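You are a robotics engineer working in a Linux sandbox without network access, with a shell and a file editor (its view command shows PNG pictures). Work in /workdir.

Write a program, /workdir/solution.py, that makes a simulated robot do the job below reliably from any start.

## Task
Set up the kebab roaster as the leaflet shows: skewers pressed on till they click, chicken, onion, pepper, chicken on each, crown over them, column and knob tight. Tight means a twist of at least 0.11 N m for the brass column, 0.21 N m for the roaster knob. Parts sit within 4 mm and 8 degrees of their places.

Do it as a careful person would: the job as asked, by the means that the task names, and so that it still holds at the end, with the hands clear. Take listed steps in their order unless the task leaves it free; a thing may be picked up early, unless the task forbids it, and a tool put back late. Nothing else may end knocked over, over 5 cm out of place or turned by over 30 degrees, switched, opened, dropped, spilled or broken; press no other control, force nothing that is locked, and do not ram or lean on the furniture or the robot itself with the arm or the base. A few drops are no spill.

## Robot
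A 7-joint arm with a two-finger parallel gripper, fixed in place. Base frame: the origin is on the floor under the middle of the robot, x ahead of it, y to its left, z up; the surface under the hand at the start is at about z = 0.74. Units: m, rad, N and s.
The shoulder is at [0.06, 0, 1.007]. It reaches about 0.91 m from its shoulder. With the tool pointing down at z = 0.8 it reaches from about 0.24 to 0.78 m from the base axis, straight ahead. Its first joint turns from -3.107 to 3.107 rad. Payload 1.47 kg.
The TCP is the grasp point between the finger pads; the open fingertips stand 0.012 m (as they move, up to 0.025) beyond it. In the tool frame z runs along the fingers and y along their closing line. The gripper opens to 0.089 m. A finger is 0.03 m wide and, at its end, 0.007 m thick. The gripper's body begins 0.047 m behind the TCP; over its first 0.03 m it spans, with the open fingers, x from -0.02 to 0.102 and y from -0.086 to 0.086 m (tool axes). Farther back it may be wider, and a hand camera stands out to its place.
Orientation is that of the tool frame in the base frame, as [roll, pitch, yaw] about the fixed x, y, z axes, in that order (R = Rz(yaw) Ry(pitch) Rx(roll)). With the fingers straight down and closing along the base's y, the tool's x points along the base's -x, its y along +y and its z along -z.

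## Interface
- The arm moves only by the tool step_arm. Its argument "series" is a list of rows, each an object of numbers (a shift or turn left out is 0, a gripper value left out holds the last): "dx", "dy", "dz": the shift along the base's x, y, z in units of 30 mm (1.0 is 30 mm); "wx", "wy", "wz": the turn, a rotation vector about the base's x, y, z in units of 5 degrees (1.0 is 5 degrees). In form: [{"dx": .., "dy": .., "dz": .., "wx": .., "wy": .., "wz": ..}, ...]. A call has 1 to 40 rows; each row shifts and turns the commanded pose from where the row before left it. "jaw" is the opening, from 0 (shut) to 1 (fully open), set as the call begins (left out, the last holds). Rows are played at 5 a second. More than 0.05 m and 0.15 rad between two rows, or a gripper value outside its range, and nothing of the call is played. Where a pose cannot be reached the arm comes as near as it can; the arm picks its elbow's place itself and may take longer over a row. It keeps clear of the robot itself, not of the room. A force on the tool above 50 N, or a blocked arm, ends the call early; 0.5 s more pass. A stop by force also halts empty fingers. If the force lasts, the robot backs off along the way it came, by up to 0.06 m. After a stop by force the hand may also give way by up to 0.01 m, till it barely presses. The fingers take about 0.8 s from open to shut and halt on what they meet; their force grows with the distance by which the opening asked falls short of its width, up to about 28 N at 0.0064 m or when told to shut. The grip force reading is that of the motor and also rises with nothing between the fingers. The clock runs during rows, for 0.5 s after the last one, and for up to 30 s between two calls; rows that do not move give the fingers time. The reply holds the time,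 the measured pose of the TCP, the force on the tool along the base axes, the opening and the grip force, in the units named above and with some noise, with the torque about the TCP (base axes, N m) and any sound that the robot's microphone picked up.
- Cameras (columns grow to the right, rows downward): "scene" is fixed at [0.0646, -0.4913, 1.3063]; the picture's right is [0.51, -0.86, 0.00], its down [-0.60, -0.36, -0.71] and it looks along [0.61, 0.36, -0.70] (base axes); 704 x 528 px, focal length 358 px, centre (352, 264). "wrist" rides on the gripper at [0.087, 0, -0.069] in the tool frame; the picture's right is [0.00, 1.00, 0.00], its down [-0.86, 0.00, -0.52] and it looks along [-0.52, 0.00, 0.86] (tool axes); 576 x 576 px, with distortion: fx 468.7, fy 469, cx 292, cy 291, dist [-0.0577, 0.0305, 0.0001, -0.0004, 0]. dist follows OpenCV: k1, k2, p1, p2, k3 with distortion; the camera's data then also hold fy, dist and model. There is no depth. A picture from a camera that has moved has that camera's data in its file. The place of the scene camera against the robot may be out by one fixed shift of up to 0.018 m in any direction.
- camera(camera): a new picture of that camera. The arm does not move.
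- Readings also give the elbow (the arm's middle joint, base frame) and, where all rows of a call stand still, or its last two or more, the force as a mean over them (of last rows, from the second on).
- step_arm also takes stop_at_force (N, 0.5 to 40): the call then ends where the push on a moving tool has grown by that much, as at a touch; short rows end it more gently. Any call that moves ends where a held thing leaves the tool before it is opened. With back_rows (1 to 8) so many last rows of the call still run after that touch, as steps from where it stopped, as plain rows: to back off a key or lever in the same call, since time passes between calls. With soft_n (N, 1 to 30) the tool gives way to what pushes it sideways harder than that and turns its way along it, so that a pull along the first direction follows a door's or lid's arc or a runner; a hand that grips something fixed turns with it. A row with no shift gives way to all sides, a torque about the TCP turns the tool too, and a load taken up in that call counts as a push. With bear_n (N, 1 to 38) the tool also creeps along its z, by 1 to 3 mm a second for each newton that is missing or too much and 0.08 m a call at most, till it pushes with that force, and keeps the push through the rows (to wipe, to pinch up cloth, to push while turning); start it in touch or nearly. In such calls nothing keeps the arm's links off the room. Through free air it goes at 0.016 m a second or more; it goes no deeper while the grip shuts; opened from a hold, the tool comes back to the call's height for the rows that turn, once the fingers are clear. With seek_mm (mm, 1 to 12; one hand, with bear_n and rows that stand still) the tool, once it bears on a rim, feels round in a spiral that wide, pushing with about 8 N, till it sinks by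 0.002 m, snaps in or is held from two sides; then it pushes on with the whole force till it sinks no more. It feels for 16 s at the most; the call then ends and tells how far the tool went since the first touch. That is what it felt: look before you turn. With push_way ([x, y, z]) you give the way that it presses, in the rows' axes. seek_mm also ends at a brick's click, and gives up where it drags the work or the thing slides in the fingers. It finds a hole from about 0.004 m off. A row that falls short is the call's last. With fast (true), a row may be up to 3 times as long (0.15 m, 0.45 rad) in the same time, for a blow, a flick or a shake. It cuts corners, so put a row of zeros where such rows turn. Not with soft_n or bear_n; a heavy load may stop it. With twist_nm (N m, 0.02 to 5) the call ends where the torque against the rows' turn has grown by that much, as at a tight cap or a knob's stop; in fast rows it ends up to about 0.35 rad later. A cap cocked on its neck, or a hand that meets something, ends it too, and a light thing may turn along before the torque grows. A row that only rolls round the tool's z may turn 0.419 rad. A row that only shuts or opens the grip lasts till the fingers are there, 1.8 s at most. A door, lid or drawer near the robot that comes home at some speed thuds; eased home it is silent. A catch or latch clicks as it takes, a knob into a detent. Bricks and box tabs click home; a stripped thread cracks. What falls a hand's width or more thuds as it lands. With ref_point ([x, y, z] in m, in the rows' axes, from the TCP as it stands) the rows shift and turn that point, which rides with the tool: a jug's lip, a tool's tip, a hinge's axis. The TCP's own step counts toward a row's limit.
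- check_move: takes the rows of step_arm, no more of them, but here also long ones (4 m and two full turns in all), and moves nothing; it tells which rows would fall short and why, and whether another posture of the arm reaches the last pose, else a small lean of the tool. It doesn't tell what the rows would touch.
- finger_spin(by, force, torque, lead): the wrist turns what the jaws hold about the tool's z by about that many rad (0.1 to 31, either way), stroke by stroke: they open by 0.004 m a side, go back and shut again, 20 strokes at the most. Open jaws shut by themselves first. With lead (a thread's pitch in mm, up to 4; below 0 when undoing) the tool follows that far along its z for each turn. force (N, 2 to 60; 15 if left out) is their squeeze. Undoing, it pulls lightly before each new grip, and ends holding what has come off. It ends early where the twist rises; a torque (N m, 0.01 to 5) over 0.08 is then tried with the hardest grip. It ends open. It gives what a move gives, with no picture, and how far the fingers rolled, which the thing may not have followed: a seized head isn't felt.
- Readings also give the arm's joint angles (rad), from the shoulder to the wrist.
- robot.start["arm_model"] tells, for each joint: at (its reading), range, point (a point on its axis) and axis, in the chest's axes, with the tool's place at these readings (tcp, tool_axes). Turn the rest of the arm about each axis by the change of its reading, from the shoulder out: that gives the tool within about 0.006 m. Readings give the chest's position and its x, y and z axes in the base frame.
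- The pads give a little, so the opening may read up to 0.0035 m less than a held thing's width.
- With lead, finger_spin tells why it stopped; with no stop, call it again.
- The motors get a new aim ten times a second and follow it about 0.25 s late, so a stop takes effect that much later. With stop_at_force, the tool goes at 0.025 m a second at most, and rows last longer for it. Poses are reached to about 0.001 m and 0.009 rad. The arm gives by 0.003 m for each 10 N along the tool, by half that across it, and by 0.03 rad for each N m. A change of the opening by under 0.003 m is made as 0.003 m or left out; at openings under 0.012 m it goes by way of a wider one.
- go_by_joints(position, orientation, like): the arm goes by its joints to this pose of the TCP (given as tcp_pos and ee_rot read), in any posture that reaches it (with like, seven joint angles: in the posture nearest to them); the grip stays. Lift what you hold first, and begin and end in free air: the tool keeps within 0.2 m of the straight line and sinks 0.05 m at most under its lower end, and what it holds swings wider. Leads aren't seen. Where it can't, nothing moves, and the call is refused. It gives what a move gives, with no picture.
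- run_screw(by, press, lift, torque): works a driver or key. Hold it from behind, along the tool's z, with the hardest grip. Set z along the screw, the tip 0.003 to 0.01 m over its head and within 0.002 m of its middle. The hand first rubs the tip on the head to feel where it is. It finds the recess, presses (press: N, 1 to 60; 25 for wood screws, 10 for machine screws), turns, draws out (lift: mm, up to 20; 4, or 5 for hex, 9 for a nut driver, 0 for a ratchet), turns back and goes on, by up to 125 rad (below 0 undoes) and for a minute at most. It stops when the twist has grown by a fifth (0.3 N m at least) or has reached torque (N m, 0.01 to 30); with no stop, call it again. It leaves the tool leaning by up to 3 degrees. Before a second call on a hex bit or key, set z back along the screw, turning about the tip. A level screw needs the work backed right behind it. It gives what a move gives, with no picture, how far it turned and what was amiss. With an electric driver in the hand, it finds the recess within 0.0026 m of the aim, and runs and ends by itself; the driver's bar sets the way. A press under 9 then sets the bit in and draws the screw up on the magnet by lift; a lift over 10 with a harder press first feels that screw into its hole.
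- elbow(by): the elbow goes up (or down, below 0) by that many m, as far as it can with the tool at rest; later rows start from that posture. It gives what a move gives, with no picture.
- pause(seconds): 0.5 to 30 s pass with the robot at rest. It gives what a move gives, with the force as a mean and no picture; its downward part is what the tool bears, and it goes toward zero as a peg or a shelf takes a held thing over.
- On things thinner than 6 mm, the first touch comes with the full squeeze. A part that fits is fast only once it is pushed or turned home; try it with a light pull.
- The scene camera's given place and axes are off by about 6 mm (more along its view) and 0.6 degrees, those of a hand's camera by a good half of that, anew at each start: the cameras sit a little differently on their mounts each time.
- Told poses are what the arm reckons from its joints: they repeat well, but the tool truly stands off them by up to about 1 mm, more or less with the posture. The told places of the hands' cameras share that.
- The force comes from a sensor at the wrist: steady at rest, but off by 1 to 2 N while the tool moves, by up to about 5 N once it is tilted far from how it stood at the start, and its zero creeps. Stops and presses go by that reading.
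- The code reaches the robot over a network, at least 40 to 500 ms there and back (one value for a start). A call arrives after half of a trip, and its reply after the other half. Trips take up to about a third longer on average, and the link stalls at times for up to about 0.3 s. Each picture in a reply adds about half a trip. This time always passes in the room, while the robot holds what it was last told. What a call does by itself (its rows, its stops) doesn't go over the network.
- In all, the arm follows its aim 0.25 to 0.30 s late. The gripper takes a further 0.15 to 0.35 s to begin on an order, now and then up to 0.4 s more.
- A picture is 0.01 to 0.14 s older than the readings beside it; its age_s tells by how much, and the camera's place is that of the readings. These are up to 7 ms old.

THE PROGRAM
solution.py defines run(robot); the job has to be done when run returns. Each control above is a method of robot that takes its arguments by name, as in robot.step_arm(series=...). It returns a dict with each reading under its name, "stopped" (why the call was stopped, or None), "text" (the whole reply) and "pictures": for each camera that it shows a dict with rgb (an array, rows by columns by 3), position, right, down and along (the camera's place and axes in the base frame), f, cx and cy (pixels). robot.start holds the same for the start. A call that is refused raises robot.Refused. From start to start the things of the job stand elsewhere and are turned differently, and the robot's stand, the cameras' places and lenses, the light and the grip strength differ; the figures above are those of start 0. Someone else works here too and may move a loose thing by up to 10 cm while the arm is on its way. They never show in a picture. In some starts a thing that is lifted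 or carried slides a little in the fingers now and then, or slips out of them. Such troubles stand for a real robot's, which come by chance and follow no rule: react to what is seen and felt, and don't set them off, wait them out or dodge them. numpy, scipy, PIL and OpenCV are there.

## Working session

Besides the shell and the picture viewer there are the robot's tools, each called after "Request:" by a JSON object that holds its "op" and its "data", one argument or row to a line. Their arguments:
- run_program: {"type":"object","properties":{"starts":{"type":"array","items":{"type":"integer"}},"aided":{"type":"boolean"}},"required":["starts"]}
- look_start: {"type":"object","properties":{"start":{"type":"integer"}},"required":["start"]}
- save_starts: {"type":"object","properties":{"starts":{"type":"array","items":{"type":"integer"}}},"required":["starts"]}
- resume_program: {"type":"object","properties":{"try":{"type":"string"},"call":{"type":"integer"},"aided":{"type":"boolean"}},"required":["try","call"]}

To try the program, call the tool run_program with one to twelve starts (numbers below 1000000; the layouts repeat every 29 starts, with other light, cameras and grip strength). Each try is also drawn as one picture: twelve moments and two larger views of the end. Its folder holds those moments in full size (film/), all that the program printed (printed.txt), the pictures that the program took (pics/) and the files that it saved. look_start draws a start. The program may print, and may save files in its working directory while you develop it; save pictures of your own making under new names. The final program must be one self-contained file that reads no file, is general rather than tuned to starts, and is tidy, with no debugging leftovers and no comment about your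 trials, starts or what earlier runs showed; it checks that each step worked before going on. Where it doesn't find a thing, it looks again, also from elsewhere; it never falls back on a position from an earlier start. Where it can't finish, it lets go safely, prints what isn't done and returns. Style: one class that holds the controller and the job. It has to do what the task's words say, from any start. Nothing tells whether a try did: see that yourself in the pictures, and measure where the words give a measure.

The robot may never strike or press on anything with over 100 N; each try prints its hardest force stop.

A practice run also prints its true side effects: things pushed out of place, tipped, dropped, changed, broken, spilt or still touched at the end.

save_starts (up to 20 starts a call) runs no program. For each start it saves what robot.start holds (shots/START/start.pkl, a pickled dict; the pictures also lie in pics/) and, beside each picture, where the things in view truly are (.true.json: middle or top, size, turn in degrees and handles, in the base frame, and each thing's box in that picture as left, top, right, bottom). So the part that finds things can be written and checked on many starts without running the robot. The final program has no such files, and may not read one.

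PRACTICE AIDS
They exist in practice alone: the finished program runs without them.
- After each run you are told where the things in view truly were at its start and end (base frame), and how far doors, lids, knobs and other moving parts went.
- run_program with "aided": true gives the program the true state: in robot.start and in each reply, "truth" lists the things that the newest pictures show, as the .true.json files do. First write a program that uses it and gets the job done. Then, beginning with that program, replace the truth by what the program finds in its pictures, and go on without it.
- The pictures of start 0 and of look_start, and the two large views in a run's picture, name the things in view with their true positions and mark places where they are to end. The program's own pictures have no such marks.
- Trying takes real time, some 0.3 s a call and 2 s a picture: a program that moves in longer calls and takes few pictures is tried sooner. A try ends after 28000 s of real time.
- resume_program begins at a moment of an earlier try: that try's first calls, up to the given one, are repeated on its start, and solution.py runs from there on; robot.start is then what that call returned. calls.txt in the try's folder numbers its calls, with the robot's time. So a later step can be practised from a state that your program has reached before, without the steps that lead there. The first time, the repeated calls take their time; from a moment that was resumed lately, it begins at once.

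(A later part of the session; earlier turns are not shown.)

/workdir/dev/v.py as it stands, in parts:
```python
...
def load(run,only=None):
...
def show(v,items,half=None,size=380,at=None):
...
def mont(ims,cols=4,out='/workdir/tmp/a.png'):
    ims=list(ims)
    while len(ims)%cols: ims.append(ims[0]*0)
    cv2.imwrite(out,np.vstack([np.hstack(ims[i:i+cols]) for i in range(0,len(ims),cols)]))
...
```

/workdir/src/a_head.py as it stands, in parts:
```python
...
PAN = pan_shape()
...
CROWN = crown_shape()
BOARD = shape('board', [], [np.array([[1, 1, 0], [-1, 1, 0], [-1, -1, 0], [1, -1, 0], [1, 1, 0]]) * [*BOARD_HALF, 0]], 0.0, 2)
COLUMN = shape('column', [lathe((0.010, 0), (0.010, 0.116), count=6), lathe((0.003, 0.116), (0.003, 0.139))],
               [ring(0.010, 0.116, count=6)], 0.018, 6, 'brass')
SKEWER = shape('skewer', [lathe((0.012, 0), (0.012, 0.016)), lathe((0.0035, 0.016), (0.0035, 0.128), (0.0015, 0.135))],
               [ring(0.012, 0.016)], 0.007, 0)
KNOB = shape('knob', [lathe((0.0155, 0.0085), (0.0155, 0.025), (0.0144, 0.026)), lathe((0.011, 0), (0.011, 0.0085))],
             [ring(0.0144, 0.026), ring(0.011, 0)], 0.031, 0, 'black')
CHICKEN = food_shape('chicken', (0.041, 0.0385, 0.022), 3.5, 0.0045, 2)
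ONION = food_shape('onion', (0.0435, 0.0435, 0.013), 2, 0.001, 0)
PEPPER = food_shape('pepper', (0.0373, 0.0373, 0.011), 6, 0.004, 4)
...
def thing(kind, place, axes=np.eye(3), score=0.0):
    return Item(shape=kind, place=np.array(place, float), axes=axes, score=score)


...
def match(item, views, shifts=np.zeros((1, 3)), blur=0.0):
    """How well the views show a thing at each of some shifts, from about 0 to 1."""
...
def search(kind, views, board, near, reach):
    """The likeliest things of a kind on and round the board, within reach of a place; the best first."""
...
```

```bash
cd /workdir; cat > dev/log.py <<'E'
import sys,re,glob
# usage: log.py run [first last] ; prints compact log. mode -s: only non-call lines and unusual calls
a=[x for x in sys.argv[1:] if x[0]!='-']; f=glob.glob(f'/workdir/runs/{a[0]}*/printed.txt')[0]; lo,hi=(int(a[1]),int(a[2])) if len(a)>1 else (0,1e9); n=0
for l in open(f):
    l=l.rstrip()
    if l.startswith('....'): continue
    m=re.match(r'#(\d+) (\S*)',l)
    if m: n=int(m[1])
    if not lo<=n<=hi: continue
    if m:
        odd=re.search('stopped|heard|REFUSED|out of reach',l)
        if '-s' in sys.argv and not odd: continue
        if '-a' not in sys.argv and not odd and re.match('travel|look|settle|tidy',m[2]): continue
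        l=l.replace(m[2],'<'.join(m[2].split('<')[:2]),1)
        if '-q' not in sys.argv: l=re.sub(r'\|q\[.*?\]','',l)
        if 'mF' in l: l=re.sub(r'\|F\[.*?\]','',l)
        l=re.sub(r' +series=\d+| t[\d.]+(?=\|)','',l)
    print(l.replace('0.','.').replace('  ',' '))
E
python3 dev/log.py 008 0 150 | cut -c1-330
```

```text
STEP column [.  .  .004]
  standing [ .5788 -.2355 .754 ] .6175704020075575 lying [ .5788 -.2357 .7539] .09735493068240995 .6169280353769407
  again [-.   .0006 .  ] .6048429615730722
#26 rise<lower stop_at_force=8|[.5789,-.2356,.8624]|mF[-.2,.25,.48]|T[-.06,-.03,.0]|gap.0344|gf.1
#31 set_gap<pick_up jaw=.0|[.5791,-.2346,.8625]|mF[.11,.27,.33]|T[-.04,.03,.0]|gap.0181|gf27.6
  held [-.0001 .0001 .1085] [.0001 .0006 .1087] [-.0042 -.0078 -1.  ] .7254148838209803 wide [-.   .   .0001] [-.0039 -.0076 -1.  ] .7224585164548335
#33 rise<pick_up|[.5781,-.235,.8916]|mF[.21,.28,-2.31]|T[-.01,.04,-.01]|gap.0181|gf28.0
  held [.0001 .0006 .1087] [.0005 .0006 .1084] [-.0064 -.0053 -1.  ] .6780042763333713 wide [ .0002 .   -.0002] [-.0064 -.006 -1.  ] .677225322974215
  pan [-.0001 -.   .  ] [ .   .   -.0013] .5132947726280707 .5953634001806455
#38 rise<lower stop_at_force=5|[.4734,-.0328,.8716]|F[.6,.3,-2.3]|T[-.06,.03,.0]|gap.0181|gf27.8|stopped in row 10: the force on the tool changed by as much as was asked; the commanded pose now lies on the row's line,as far along as the tool got
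  left .005185063857253147
#39 screw_on< finger_spin by=31 lead=1 torque=.16|[.4724,-.0327,.8689]|mF[.33,.05,.11]|T[-.01,.09,-.01]|gap.0283|gf.1|fingers rolled: 18.5|strokes: 7
#40 screw_on< finger_spin by=31 lead=1 torque=.16|[.4725,-.0328,.8671]|mF[.06,.13,.32]|T[-.01,.04,-.01]|gap.0283|gf.1|fingers rolled: 6.336|strokes: 5|stopped: the twist at the wrist rose to the torque asked for
  pan [-.0002 .0003 .  ] [ .   .   -.0115] .5055545262914076 .5132947726280707
  CONFIRM column [.   .   .0011] .6092670084774793
STEP skewer [.  .065 .004]
  standing [ .5037 -.2374 .754 ] .6246183618778846 lying [ .5036 -.2375 .7533] .1121716347523994 .6349606618712027
  again [ .0002 -.   .  ] .6552740989057603
#53 rise<lower stop_at_force=8|[.5037,-.237,.8436]|mF[-.02,.4,.25]|T[-.05,.01,-.01]|gap.0229|gf.2
#58 set_gap<pick_up jaw=.0|[.5038,-.2378,.8439]|mF[.08,.52,.41]|T[-.03,-.03,.0]|gap.0067|gf27.4
  held [-.0002 -.   .0899] [-.0005 -.0003 .0901] [-.0009 .0043 -1.  ] .47266275966953386 wide [ .0007 -.0001 -.0002] [-.0337 .0089 -.9994] .4991595068251837
#60 rise<pick_up|[.5036,-.2381,.8745]|mF[-.16,.32,-.66]|T[-.05,-.02,-.01]|gap.0067|gf27.7
  held [-.0005 -.0003 .0901] [-.001 -.0002 .0902] [-.0006 .0048 -1.  ] .5263236077314786 wide [ .   -.0001 .0006] [-.0195 .0143 -.9997] .5369290805085793
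  pan [.   .0001 .  ] [ . . -.] .5483080452911608 .5055545262914076
#67 rise<lower stop_at_force=6|[.5392,-.0321,.8502]|F[-.2,.7,.8]|T[-.08,.02,-.01]|gap.0067|gf27.6|stopped in row 11: the force on the tool changed by as much as was asked; the commanded pose now lies on the row's line,as far along as the tool got
  left .0020040385493268476
#68 rise<press_on|[.5393,-.032,.8501]|mF[-1.34,.66,3.98]|T[-.05,.1,-.01]|gap.0067|gf27.0
#69 rise<press_on|[.54,-.0319,.8499]|mF[-2.28,.75,7.18]|T[-.08,.18,-.01]|gap.0067|gf28.0
#70 rise<press_on|[.5407,-.0319,.8497]|mF[-2.05,.73,9.74]|T[-.06,.14,-.01]|gap.0067|gf27.8
#71 rise<press_on|[.5417,-.0319,.8494]|mF[-1.58,.7,1.79]|T[-.06,.12,-.01]|gap.0067|gf27.9
#72 rise<press_on|[.5419,-.0319,.8492]|mF[-.89,.52,13.33]|T[-.06,.11,.0]|gap.0067|gf27.9
#73 rise<press_on|[.5397,-.0317,.8473]|mF[-7.8,.88,16.75]|T[-.11,-.43,.0]|gap.0067|gf27.9|heard: snap
#74 rise<press_on|[.5383,-.0317,.8473]|mF[2.98,.39,-8.31]|T[-.04,-.13,.0]|gap.0067|gf28.1
#75 rise<press_on|[.5382,-.0318,.8493]|mF[-1.67,.38,-12.5]|T[-.07,-.04,-.01]|gap.0067|gf27.6
#76 rise<press_on|[.5387,-.0319,.8486]|mF[-1.02,.25,-11.61]|T[-.04,.07,-.01]|gap.0067|gf28.1
#77 set_gap<let_go jaw=.233|[.5394,-.0318,.8474]|mF[-.56,.41,-.36]|T[-.07,-.01,-.01]|gap.0208|gf.0
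  pan [ .0001 -.0003 .  ] [ .   .   -.0012] .4584526451363467 .5483080452911608
  CONFIRM skewer [-.0001 -.0001 .0016] .5725838888815376
STEP skewer [-.0563 -.0325 .004 ]
  standing [ .4287 -.2395 .754 ] .6551335195623041 lying [ .4289 -.2395 .754 ] .16673755425643777 .6618914606592942
  again [.   .0004 .  ] .6453040224190709
#87 rise<lower stop_at_force=8|[.4281,-.2391,.8437]|mF[.04,.62,.01]|T[-.1,.02,-.01]|gap.0229|gf.0
#92 set_gap<pick_up jaw=.0|[.4281,-.239,.8438]|mF[-.11,.35,.16]|T[-.04,.01,-.01]|gap.0067|gf28.0
  held [ .0006 -.   .0898] [ .0005 -.0003 .09 ] [-.0014 .0054 -1.  ] .49312765737528813 wide [ .001 -.0001 -.0006] [-.0377 .0086 -.9993] .5173015957328696
#94 rise<pick_up|[.428,-.2387,.8744]|mF[-.2,.54,-.74]|T[-.06,-.02,-.01]|gap.0067|gf27.5
  held [ .0005 -.0003 .09 ] [-.0003 -.0005 .0895] [ .0009 .0015 -1.  ] .5624840848447041 wide [ .0011 .0001 -.0011] [-.0248 -.0044 -.9997] .5850574406813883
  pan [-.0005 .0003 .  ] [.   .   .0067] .47717821864139964 .4584526451363467
#101 rise<lower stop_at_force=6|[.4397,.0231,.85]|mF[-1.1,.46,3.47]|T[-.1,.02,.0]|gap.0067|gf27.8
  left .0019289675852207644
#102 rise<press_on|[.4401,.0232,.8499]|mF[-3.09,.22,8.7]|T[-.12,.16,-.01]|gap.0067|gf28.4
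#103 rise<press_on|[.4404,.0233,.85]|mF[-4.02,-.01,12.52]|T[-.1,.25,-.01]|gap.0067|gf27.4
#104 rise<press_on|[.4408,.0234,.8499]|mF[-5.55,-.2,16.53]|T[-.1,.42,-.01]|gap.0067|gf28.1
#105 rise<press_on|[.4411,.0228,.8495]|mF[-6.04,-.68,18.79]|T[-.15,.4,-.01]|gap.0067|gf27.7
#106 rise<press_on|[.4416,.0225,.8489]|mF[-5.92,-1.26,21.22]|T[-.28,.43,-.01]|gap.0067|gf27.3
#107 rise<press_on|[.4411,.023,.8472]|mF[-7.46,-.63,22.91]|T[-.28,.31,-.04]|gap.0067|gf28.0|heard: snap
#108 rise<press_on|[.4384,.0229,.8497]|mF[.42,-.52,-12.04]|T[-.03,.09,-.06]|gap.0067|gf27.7
#109 rise<press_on|[.4397,.0225,.8519]|mF[.23,-.73,-13.06]|T[-.04,.05,-.04]|gap.0067|gf28.0
#110 rise<press_on|[.4399,.0234,.8505]|mF[-.06,.02,-11.96]|T[-.12,-.04,-.02]|gap.0067|gf27.6
#111 set_gap<let_go jaw=.233|[.4402,.0231,.8504]|mF[-.69,1.0,-2.36]|T[-.08,.02,.0]|gap.0208|gf.1
  pan [.   .0015 .  ] [ .   .   -.0037] .5129541383511981 .47717821864139964
  CONFIRM skewer [.0002 .   .0017] .6611428122855053
STEP skewer [ .0563 -.0325 .004 ]
  standing [ .354 -.2412 .754 ] .6707162928670066 lying [ .3538 -.2413 .7543] .1826554971979927 .6807059546270542
  again [-.0001 -.0001 .  ] .575086809951718
#121 rise<lower stop_at_force=8|[.3535,-.2409,.8436]|mF[-.08,.56,-.11]|T[-.08,-.03,-.01]|gap.0231|gf.0
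#123 set_gap<pick_up jaw=.0|[.3536,-.241,.8437]|mF[-.09,.6,-.11]|T[-.07,-.04,-.01]|gap.0067|gf27.3
  held [ .0006 -.0001 .0897] [ .0005 -.0001 .0899] [-.0041 .0044 -1.  ] .4869002554111837 wide [ .0007 -.   -.0001] [-.0423 .0045 -.9991] .5057633737276798
#125 rise<pick_up|[.3534,-.2409,.8735]|mF[.07,.48,-.78]|T[-.01,.06,-.02]|gap.0067|gf28.2
  held [ .0005 -.0001 .0899] [ .0002 -.0006 .0892] [-.0024 .0026 -1.  ] .4957179670811541 wide [ .0009 .   -.0012] [-.0128 -.0015 -.9999] .5064268082015416
  pan [.0002 .0004 .  ] [ .   .   -.0034] .3930330795450289 .5129541383511981
#132 rise<lower stop_at_force=6|[.4413,-.0874,.8499]|F[-.3,.4,.4]|T[-.08,.01,-.01]|gap.0067|gf27.7|stopped in row 11: the force on the tool changed by as much as was asked; the commanded pose now lies on the row's line,as far along as the tool got
  left .003111952510089555
#133 rise<press_on|[.4415,-.0875,.8498]|mF[-1.57,.54,4.17]|T[-.02,.09,-.01]|gap.0067|gf28.0
#134 rise<press_on|[.4418,-.0875,.8498]|mF[-3.2,.99,8.45]|T[.0,.22,-.01]|gap.0067|gf27.8
#135 rise<press_on|[.4418,-.0876,.8496]|mF[-3.67,1.45,11.99]|T[.02,.26,-.01]|gap.0067|gf27.9
#136 rise<press_on|[.4408,-.088,.8487]|mF[-6.18,1.57,13.58]|T[-.02,.18,-.03]|gap.0067|gf27.5|heard: snap
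#137 rise<press_on|[.4397,-.0874,.8486]|mF[1.96,-1.58,-7.4]|T[-.09,-.06,-.04]|gap.0067|gf27.8
#138 rise<press_on|[.4403,-.0867,.8505]|mF[.06,.69,-12.68]|T[-.11,.06,-.02]|gap.0067|gf27.1
#139 rise<press_on|[.4406,-.0874,.849]|mF[-.51,-1.15,-11.2]|T[-.07,-.08,-.04]|gap.0067|gf28.0
#140 set_gap<let_go jaw=.233|[.4408,-.0875,.8486]|mF[-.72,.41,-.88]|T[-.08,.0,-.01]|gap.0208|gf.0
  pan [.0002 .0015 .  ] [.   .   3.1403] .4025049951428652 .3930330795450289
  CONFIRM skewer [ .0001 .0003 -.0017] .009176749032546479
STEP chicken [.  .065 .02 ]
  standing [.302 .0463 .754 ] .7877237498186536 lying [.3012 .0465 .7533] 1.9283533413567393 .7891581451234089
  again [.0001 .0008 .  ] .640436799926085
```

View /workdir/runs/008_start48/film.png

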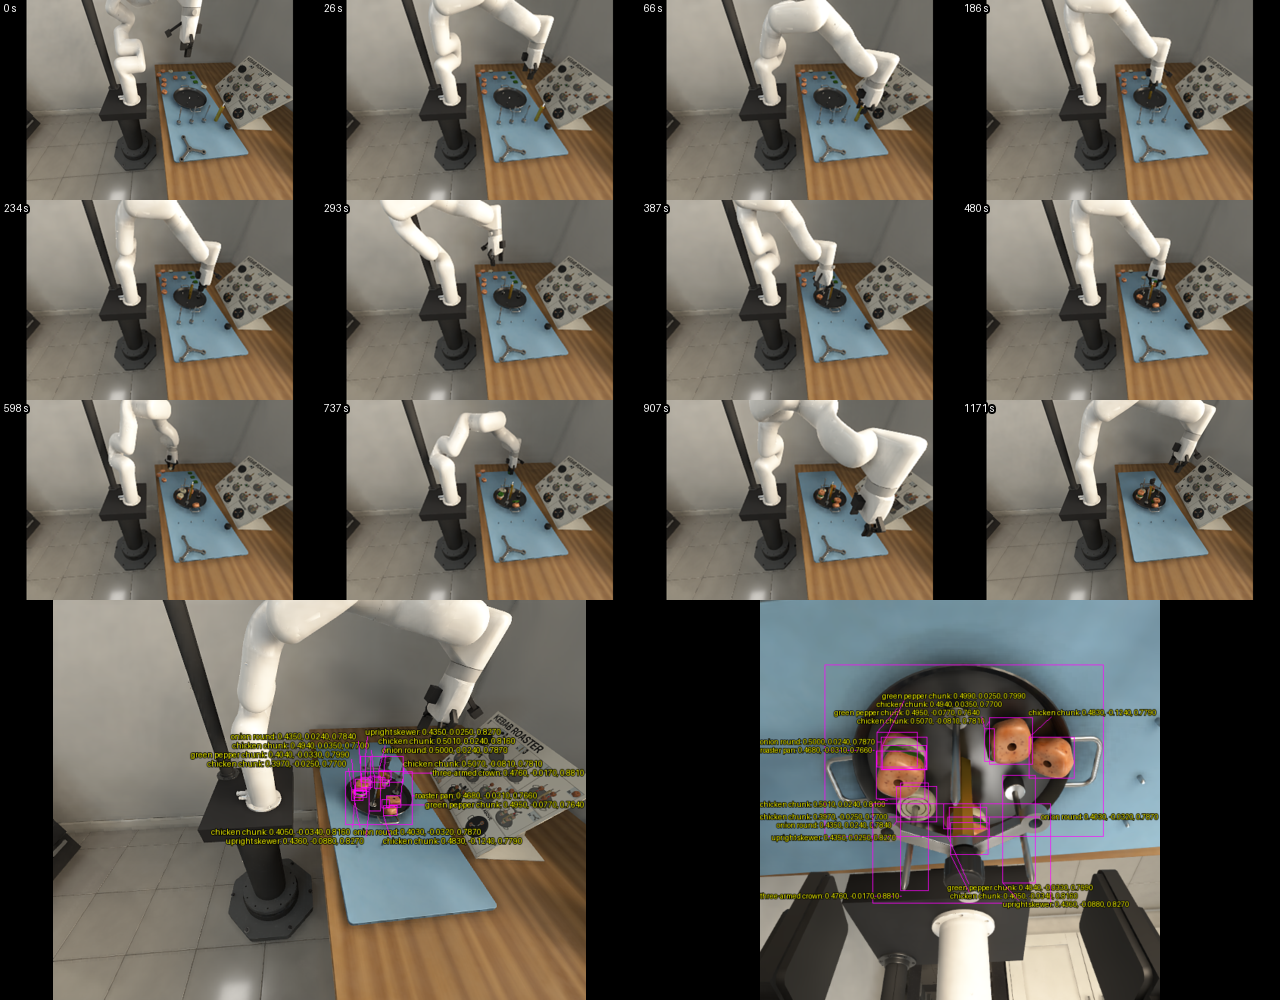

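```bash
cd /workdir
python3 dev/log.py 008 150 185 | cut -c1-200; echo ...; python3 dev/log.py 008 470 600 | cut -c1-260; python3 dev/log.py 008 186 470 | grep "jaw=.0|\|stopped\|heard" | cut -c1-220 | sed 's/|\[.*|gap/ gap/'; ls runs/008_start48/v14*
```

```text
#153 rise<lower stop_at_force=8|[.3021,.0469,.7799]|mF[.01,.51,-.06]|T[-.1,-.02,.0]|gap.0575|gf.1
#158 set_gap<pick_up jaw=.0|[.3023,.0471,.7804]|mF[-.08,.5,1.68]|T[-.11,.06,-.01]|gap.0397|gf27.7
  held [-.0003 .   .0264] [ .0002 -.0001 .0266] [ .0089 -.0019 -1.  ] .7341077398230037 wide [-.0006 -.0002 -.0005] [ .0608 .0098 -.9981] .7093717936812126
#160 rise<pick_up|[.3015,.0472,.81]|mF[-.15,.43,-.37]|T[-.08,.01,-.01]|gap.0393|gf27.5
  held [ .0002 -.0001 .0266] [ .0007 -.0005 .0269] [ .0129 -.002 -.9999] .7944928664139861 wide [-.0003 -.0003 -.0011] [ .0776 .0076 -.997 ] .7688601058383229
  pan [-.0007 -.0015 .  ] [.   .   .0109] .3917933945622471 .4025049951428652
#167 rise<lower stop_at_force=6|[.4073,-.0309,.9098]|mF[.2,.71,-.55]|T[-.11,.01,.01]|gap.0393|gf27.6
  left .00010468295337628941
#168 rise<lower stop_at_force=12|[.4076,-.0311,.8507]|mF[.19,.69,-.37]|T[-.1,.04,.01]|gap.0393|gf27.5
  left -.0004194139078997905
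#169 set_gap<let_go jaw=.601|[.4076,-.0311,.8508]|mF[.17,.71,-.11]|T[-.08,.05,.0]|gap.0536|gf.1
  pan [.001 .0009 .  ] [ .   .   -.0078] .38296558182432683 .3917933945622471
  CONFIRM chicken [ .   -.   .0005] .16049603861441053
STEP chicken [-.0563 -.0325 .02 ]
  standing [.3084 .1423 .754 ] .772006847320812 lying [.3068 .1408 .7532] 5.296202856029728 .7976427851925932
  again [-.0001 .0005 .  ] .6220916146459781
#182 rise<lower stop_at_force=8|[.3084,.1427,.78]|mF[.09,.64,-.16]|T[-.09,.01,.0]|gap.0544|gf.0
...
  pan [-.0002 -.0002 .  ] [ .   .   -.0002] .351648127955799 .46356604777496796
  CONFIRM chicken [ .   .   -.0057] .403231007863402
STEP crown [.  .  .12]
  standing [ .3752 -.3979 .754 ] .6844733127960124 lying [ .3749 -.3978 .7531] .40965037511674857 .7111237076137235
  again [ .   -.0007 .  ] .48093365844265573
#481 rise<lower stop_at_force=8|[.3673,-.3673,.7815]|mF[-.66,1.09,-.33]|T[-.17,-.09,.01]|gap.0275|gf.0
#486 set_gap<pick_up jaw=.0|[.3676,-.3675,.7806]|mF[-.66,1.14,-.45]|T[-.19,-.07,.01]|gap.012|gf27.9
  held [.0322 .   .0265] [ .0317 -.0003 .028 ] [ .0054 -.0045 -1.  ] .47123169338680876 wide [-.0002 -.0001 .0002] [ .0082 -.0192 -.9998] .464512772528524
#488 rise<pick_up|[.368,-.3678,.8105]|mF[-.69,1.15,-1.14]|T[-.2,-.05,.01]|gap.012|gf28.0
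  held [ .0317 -.0003 .028 ] [.0314 .0001 .0281] [ .0059 -.0036 -1.  ] .4421861852555627 wide [-. . .] [ .0063 .0011 -1.  ] .43719515172959744
  pan [-.0002 .0002 .  ] [.   .   .0001] .2784092540391164 .351648127955799
#495 rise<lower stop_at_force=4|[.441,-.0317,.9021]|mF[-.74,1.12,1.12]|T[-.19,-.15,.0]|gap.012|gf27.5
  left .0011537520073399143
#496 set_gap<let_go jaw=.293|[.4412,-.0317,.9011]|mF[-.7,1.04,.21]|T[-.19,-.08,.01]|gap.0265|gf.1
  pan [ .0001 -.0003 .  ] [ .   .   -.0004] .3750750533371951 .2784092540391164
  CONFIRM crown [-.0005 -.0001 .0011] .5915153986280597
STEP knob [.  .  .13]
  standing [ .6171 -.2925 .754 ] .670759501642069 lying [ .6179 -.2929 .7545] 2.035469647360856 .6909966058514779
  again [ .0006 -.   .  ] .6362798312765569
#509 rise<lower stop_at_force=8|[.6175,-.2916,.7844]|mF[-.87,.85,-.44]|T[-.16,-.11,.0]|gap.0468|gf.0
#514 set_gap<pick_up jaw=.0|[.6177,-.2918,.7856]|mF[-.86,1.09,.62]|T[-.13,-.07,.01]|gap.0313|gf28.1
  held [ .0004 -.   .0316] [ .0012 -.0001 .0306] [ .0024 .0003 -1.  ] .8015531800990492 wide [-.0001 .0001 -.0003] [ .0518 -.0108 -.9986] .8017091064123241
#516 rise<pick_up|[.6176,-.2924,.8154]|mF[-.81,1.12,-.6]|T[-.15,-.06,.01]|gap.0313|gf27.9
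  held [ .0012 -.0001 .0306] [ .0012 -.0003 .0316] [ .0016 -.0002 -1.  ] .7556560691929012 wide [-.0003 -.   -.  ] [ .0501 .0063 -.9987] .7606857399147234
  pan [.0006 .0003 .  ] [ .   .   -.0008] .42335814578920317 .3750750533371951
#523 rise<lower stop_at_force=5|[.4716,-.0313,.9313]|F[.0,1.4,-.7]|T[-.21,-.08,.01]|gap.0313|gf27.9|stopped in row 4: the force on the tool changed by as much as was asked; the commanded pose now lies on the row's line,as far along as the tool got
  left .01563723844627385
#524 screw_on< bear_n=8 seek_mm=3|[.4678,-.031,.9234]|mF[-.53,1.44,6.49]|T[-.16,.04,-.02]|gap.0313|gf27.5|the tool went since the first touch: [-.0049,-.0002,.0]
#525 screw_on< finger_spin by=31 lead=1 torque=.28|[.4675,-.0312,.9206]|mF[-.45,.82,-.54]|T[-.16,-.04,.0]|gap.0473|gf.0|fingers rolled: 18.5|strokes: 7
#526 screw_on< finger_spin by=31 lead=1 torque=.28|[.4673,-.0313,.9191]|mF[-.48,.93,-.72]|T[-.16,-.05,.0]|gap.0473|gf.0|fingers rolled: 15.708|strokes: 6
#527 screw_on< finger_spin by=31 lead=1 torque=.28|[.4676,-.0313,.9184]|mF[-.49,1.23,-.88]|T[-.19,-.01,.0]|gap.0473|gf.0|fingers rolled: 3.735|strokes: 4|stopped: the twist at the wrist rose to the torque asked for
  pan [-.0057 -.0005 .  ] [ .   .   -.0038] .3824191278324044 .42335814578920317
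  CONFIRM knob [-.0001 -.0001 .0016] .34373537279921984
real 1428 cpu 71
#187 set_gap<pick_up jaw=.0 gap.0357|gf27.7
#216 set_gap<pick_up jaw=.0 gap.0397|gf27.2
#242 set_gap<pick_up jaw=.0 gap.0403|gf27.7
#267 set_gap<pick_up jaw=.0 gap.0399|gf27.6
#291 set_gap<pick_up jaw=.0 gap.0403|gf27.0
#320 set_gap<pick_up jaw=.0 gap.0353|gf27.5
#349 set_gap<pick_up jaw=.0 gap.0353|gf27.7
#378 set_gap<pick_up jaw=.0 gap.034|gf25.2
#407 set_gap<pick_up jaw=.0 gap.0397|gf26.6
#434 set_gap<pick_up jaw=.0 gap.0397|gf27.0
#460 set_gap<pick_up jaw=.0 gap.0393|gf26.7
runs/008_start48/v142.pkl
runs/008_start48/v144.pkl
runs/008_start48/v146.pkl
runs/008_start48/v148.pkl
```

```bash
cd /workdir && cat > dev/tm.py <<'E'
import sys,re,glob,collections
T=collections.Counter(); N=collections.Counter(); t0=0
for l in open(glob.glob(f'/workdir/runs/{sys.argv[1]}*/printed.txt')[0]):
    m=re.match(r'#(\d+) (\S*).* t([\d.]+)\|',l)
    if m: k='<'.join(m[2].split('<')[:3]); T[k]+=float(m[3])-t0; N[k]+=1; t0=float(m[3])
for k,t in T.most_common(16): print(k,N[k],round(t))
E
python3 dev/tm.py 008; python3 dev/log.py 008 147 166 -a | grep "settle\|travel" | cut -c1-70; ls -l --time-style=full-iso runs/008_start48/v*.pkl | awk '{print substr($7,1,8),substr($9,18,4)}' | awk 'NR%5==0' | tr '\n' ' '
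cat >> dev/v.py <<'E'
KINDS={k.name:k for k in (PAN,BOARD,COLUMN,SKEWER,KNOB,CROWN,CHICKEN,ONION,PEPPER)}
def thaw(x):
    if isinstance(x,list): return [thaw(y) for y in x]
    if isinstance(x,tuple) and x and isinstance(x[0],str) and x[0]=='T': return thing(KINDS[x[1]],*x[2:])
    return x
def state(v):
    s=Item(**{k:thaw(x) for k,x in v.state.items()})
    s.load=s.held and thing(s.held.shape,v.tcp+v.tool@s.held.place,v.tool@s.held.axes)
    return s
E
cat > dev/t.py <<'E'
from v import *
V=load('008',range(120,165)); print([v.n for v in V])
mont([show(v,[state(v).pan]+([state(v).load] if state(v).held else []),size=500) for v in V if v.n in (124,127,128,142,159,162,163)][:6],3)
E
python3 dev/t.py
```

```text
screw_on<<lambda> 6 289
travel<look_from<examine 36 168
settle<pick_up<fetch 118 143
travel<pick_up<fetch 18 86
rise<lower<thread 24 64
travel<line_up<thread 12 59
settle<line_up<thread 42 56
travel<look_from<confirm 18 42
rise<lower<pick_up 18 39
set_gap<pick_up<fetch 18 33
rise<pick_up<fetch 18 32
rise<press_on<run 25 30
travel<look_from<survey 5 18
set_gap<let_go<thread 12 18
settle<line_up<press_on 12 16
travel<line_up<press_on 3 15
#147 travel<pick_up jaw=.643|[.3015,.046,.8097]|mF[.5,.61,-.59]|T[-.09
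#149 settle<pick_up|[.3015,.0472,.8097]|mF[-.02,.6,-.26]|T[-.09,.01,.0
#150 settle<pick_up|[.3025,.0473,.8096]|mF[-.16,.68,-.25]|T[-.11,-.03,
#151 settle<pick_up|[.3022,.0472,.8095]|mF[-.04,.5,-.13]|T[-.08,.0,.0]
#152 settle<pick_up|[.3022,.0473,.8095]|mF[.06,.68,-.11]|T[-.1,.04,.0]
#154 settle<pick_up|[.3022,.0469,.7801]|mF[-.08,.51,.01]|T[-.12,-.01,.
#155 settle<pick_up|[.3022,.0469,.7801]|mF[-.09,.5,-.02]|T[-.11,.0,.0]
#156 settle<pick_up|[.3021,.047,.78]|mF[-.02,.65,-.02]|T[-.1,.0,.0]|ga
#157 settle<pick_up|[.3019,.0469,.7801]|mF[.0,.53,-.09]|T[-.09,.02,.0]
#161 travel<line_up|[.4082,-.0292,.9587]|mF[-.03,.72,-.46]|T[-.13,.02,
#163 settle<line_up|[.4077,-.0308,.9243]|mF[.21,.63,-.73]|T[-.09,.0,.0
#164 settle<line_up|[.4078,-.0316,.9253]|mF[.01,.68,-.48]|T[-.14,-.03,
#165 settle<line_up|[.4073,-.0315,.9247]|mF[.17,.78,-.55]|T[-.12,.05,.
#166 settle<line_up|[.4074,-.0315,.9246]|mF[.05,.73,-.48]|T[-.13,.0,.0
11:48:39 v012 11:49:12 v022 11:50:52 v044 11:51:32 v079 11:51:53 v096 11:52:30 v124 11:53:08 v148 11:53:46 v175 11:54:28 v202 11:55:03 v226 11:55:31 v246 11:56:04 v268 11:56:42 v286 11:57:13 v308 11:57:55 v335 11:58:32 v362 11:58:59 v382 11:59:35 v408 12:00:10 v426 12:00:46 v451 12:01:19 v472 12:01:51 v498 12:02:14 v518 [124, 127, 142, 144, 146, 148, 159, 162]
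```

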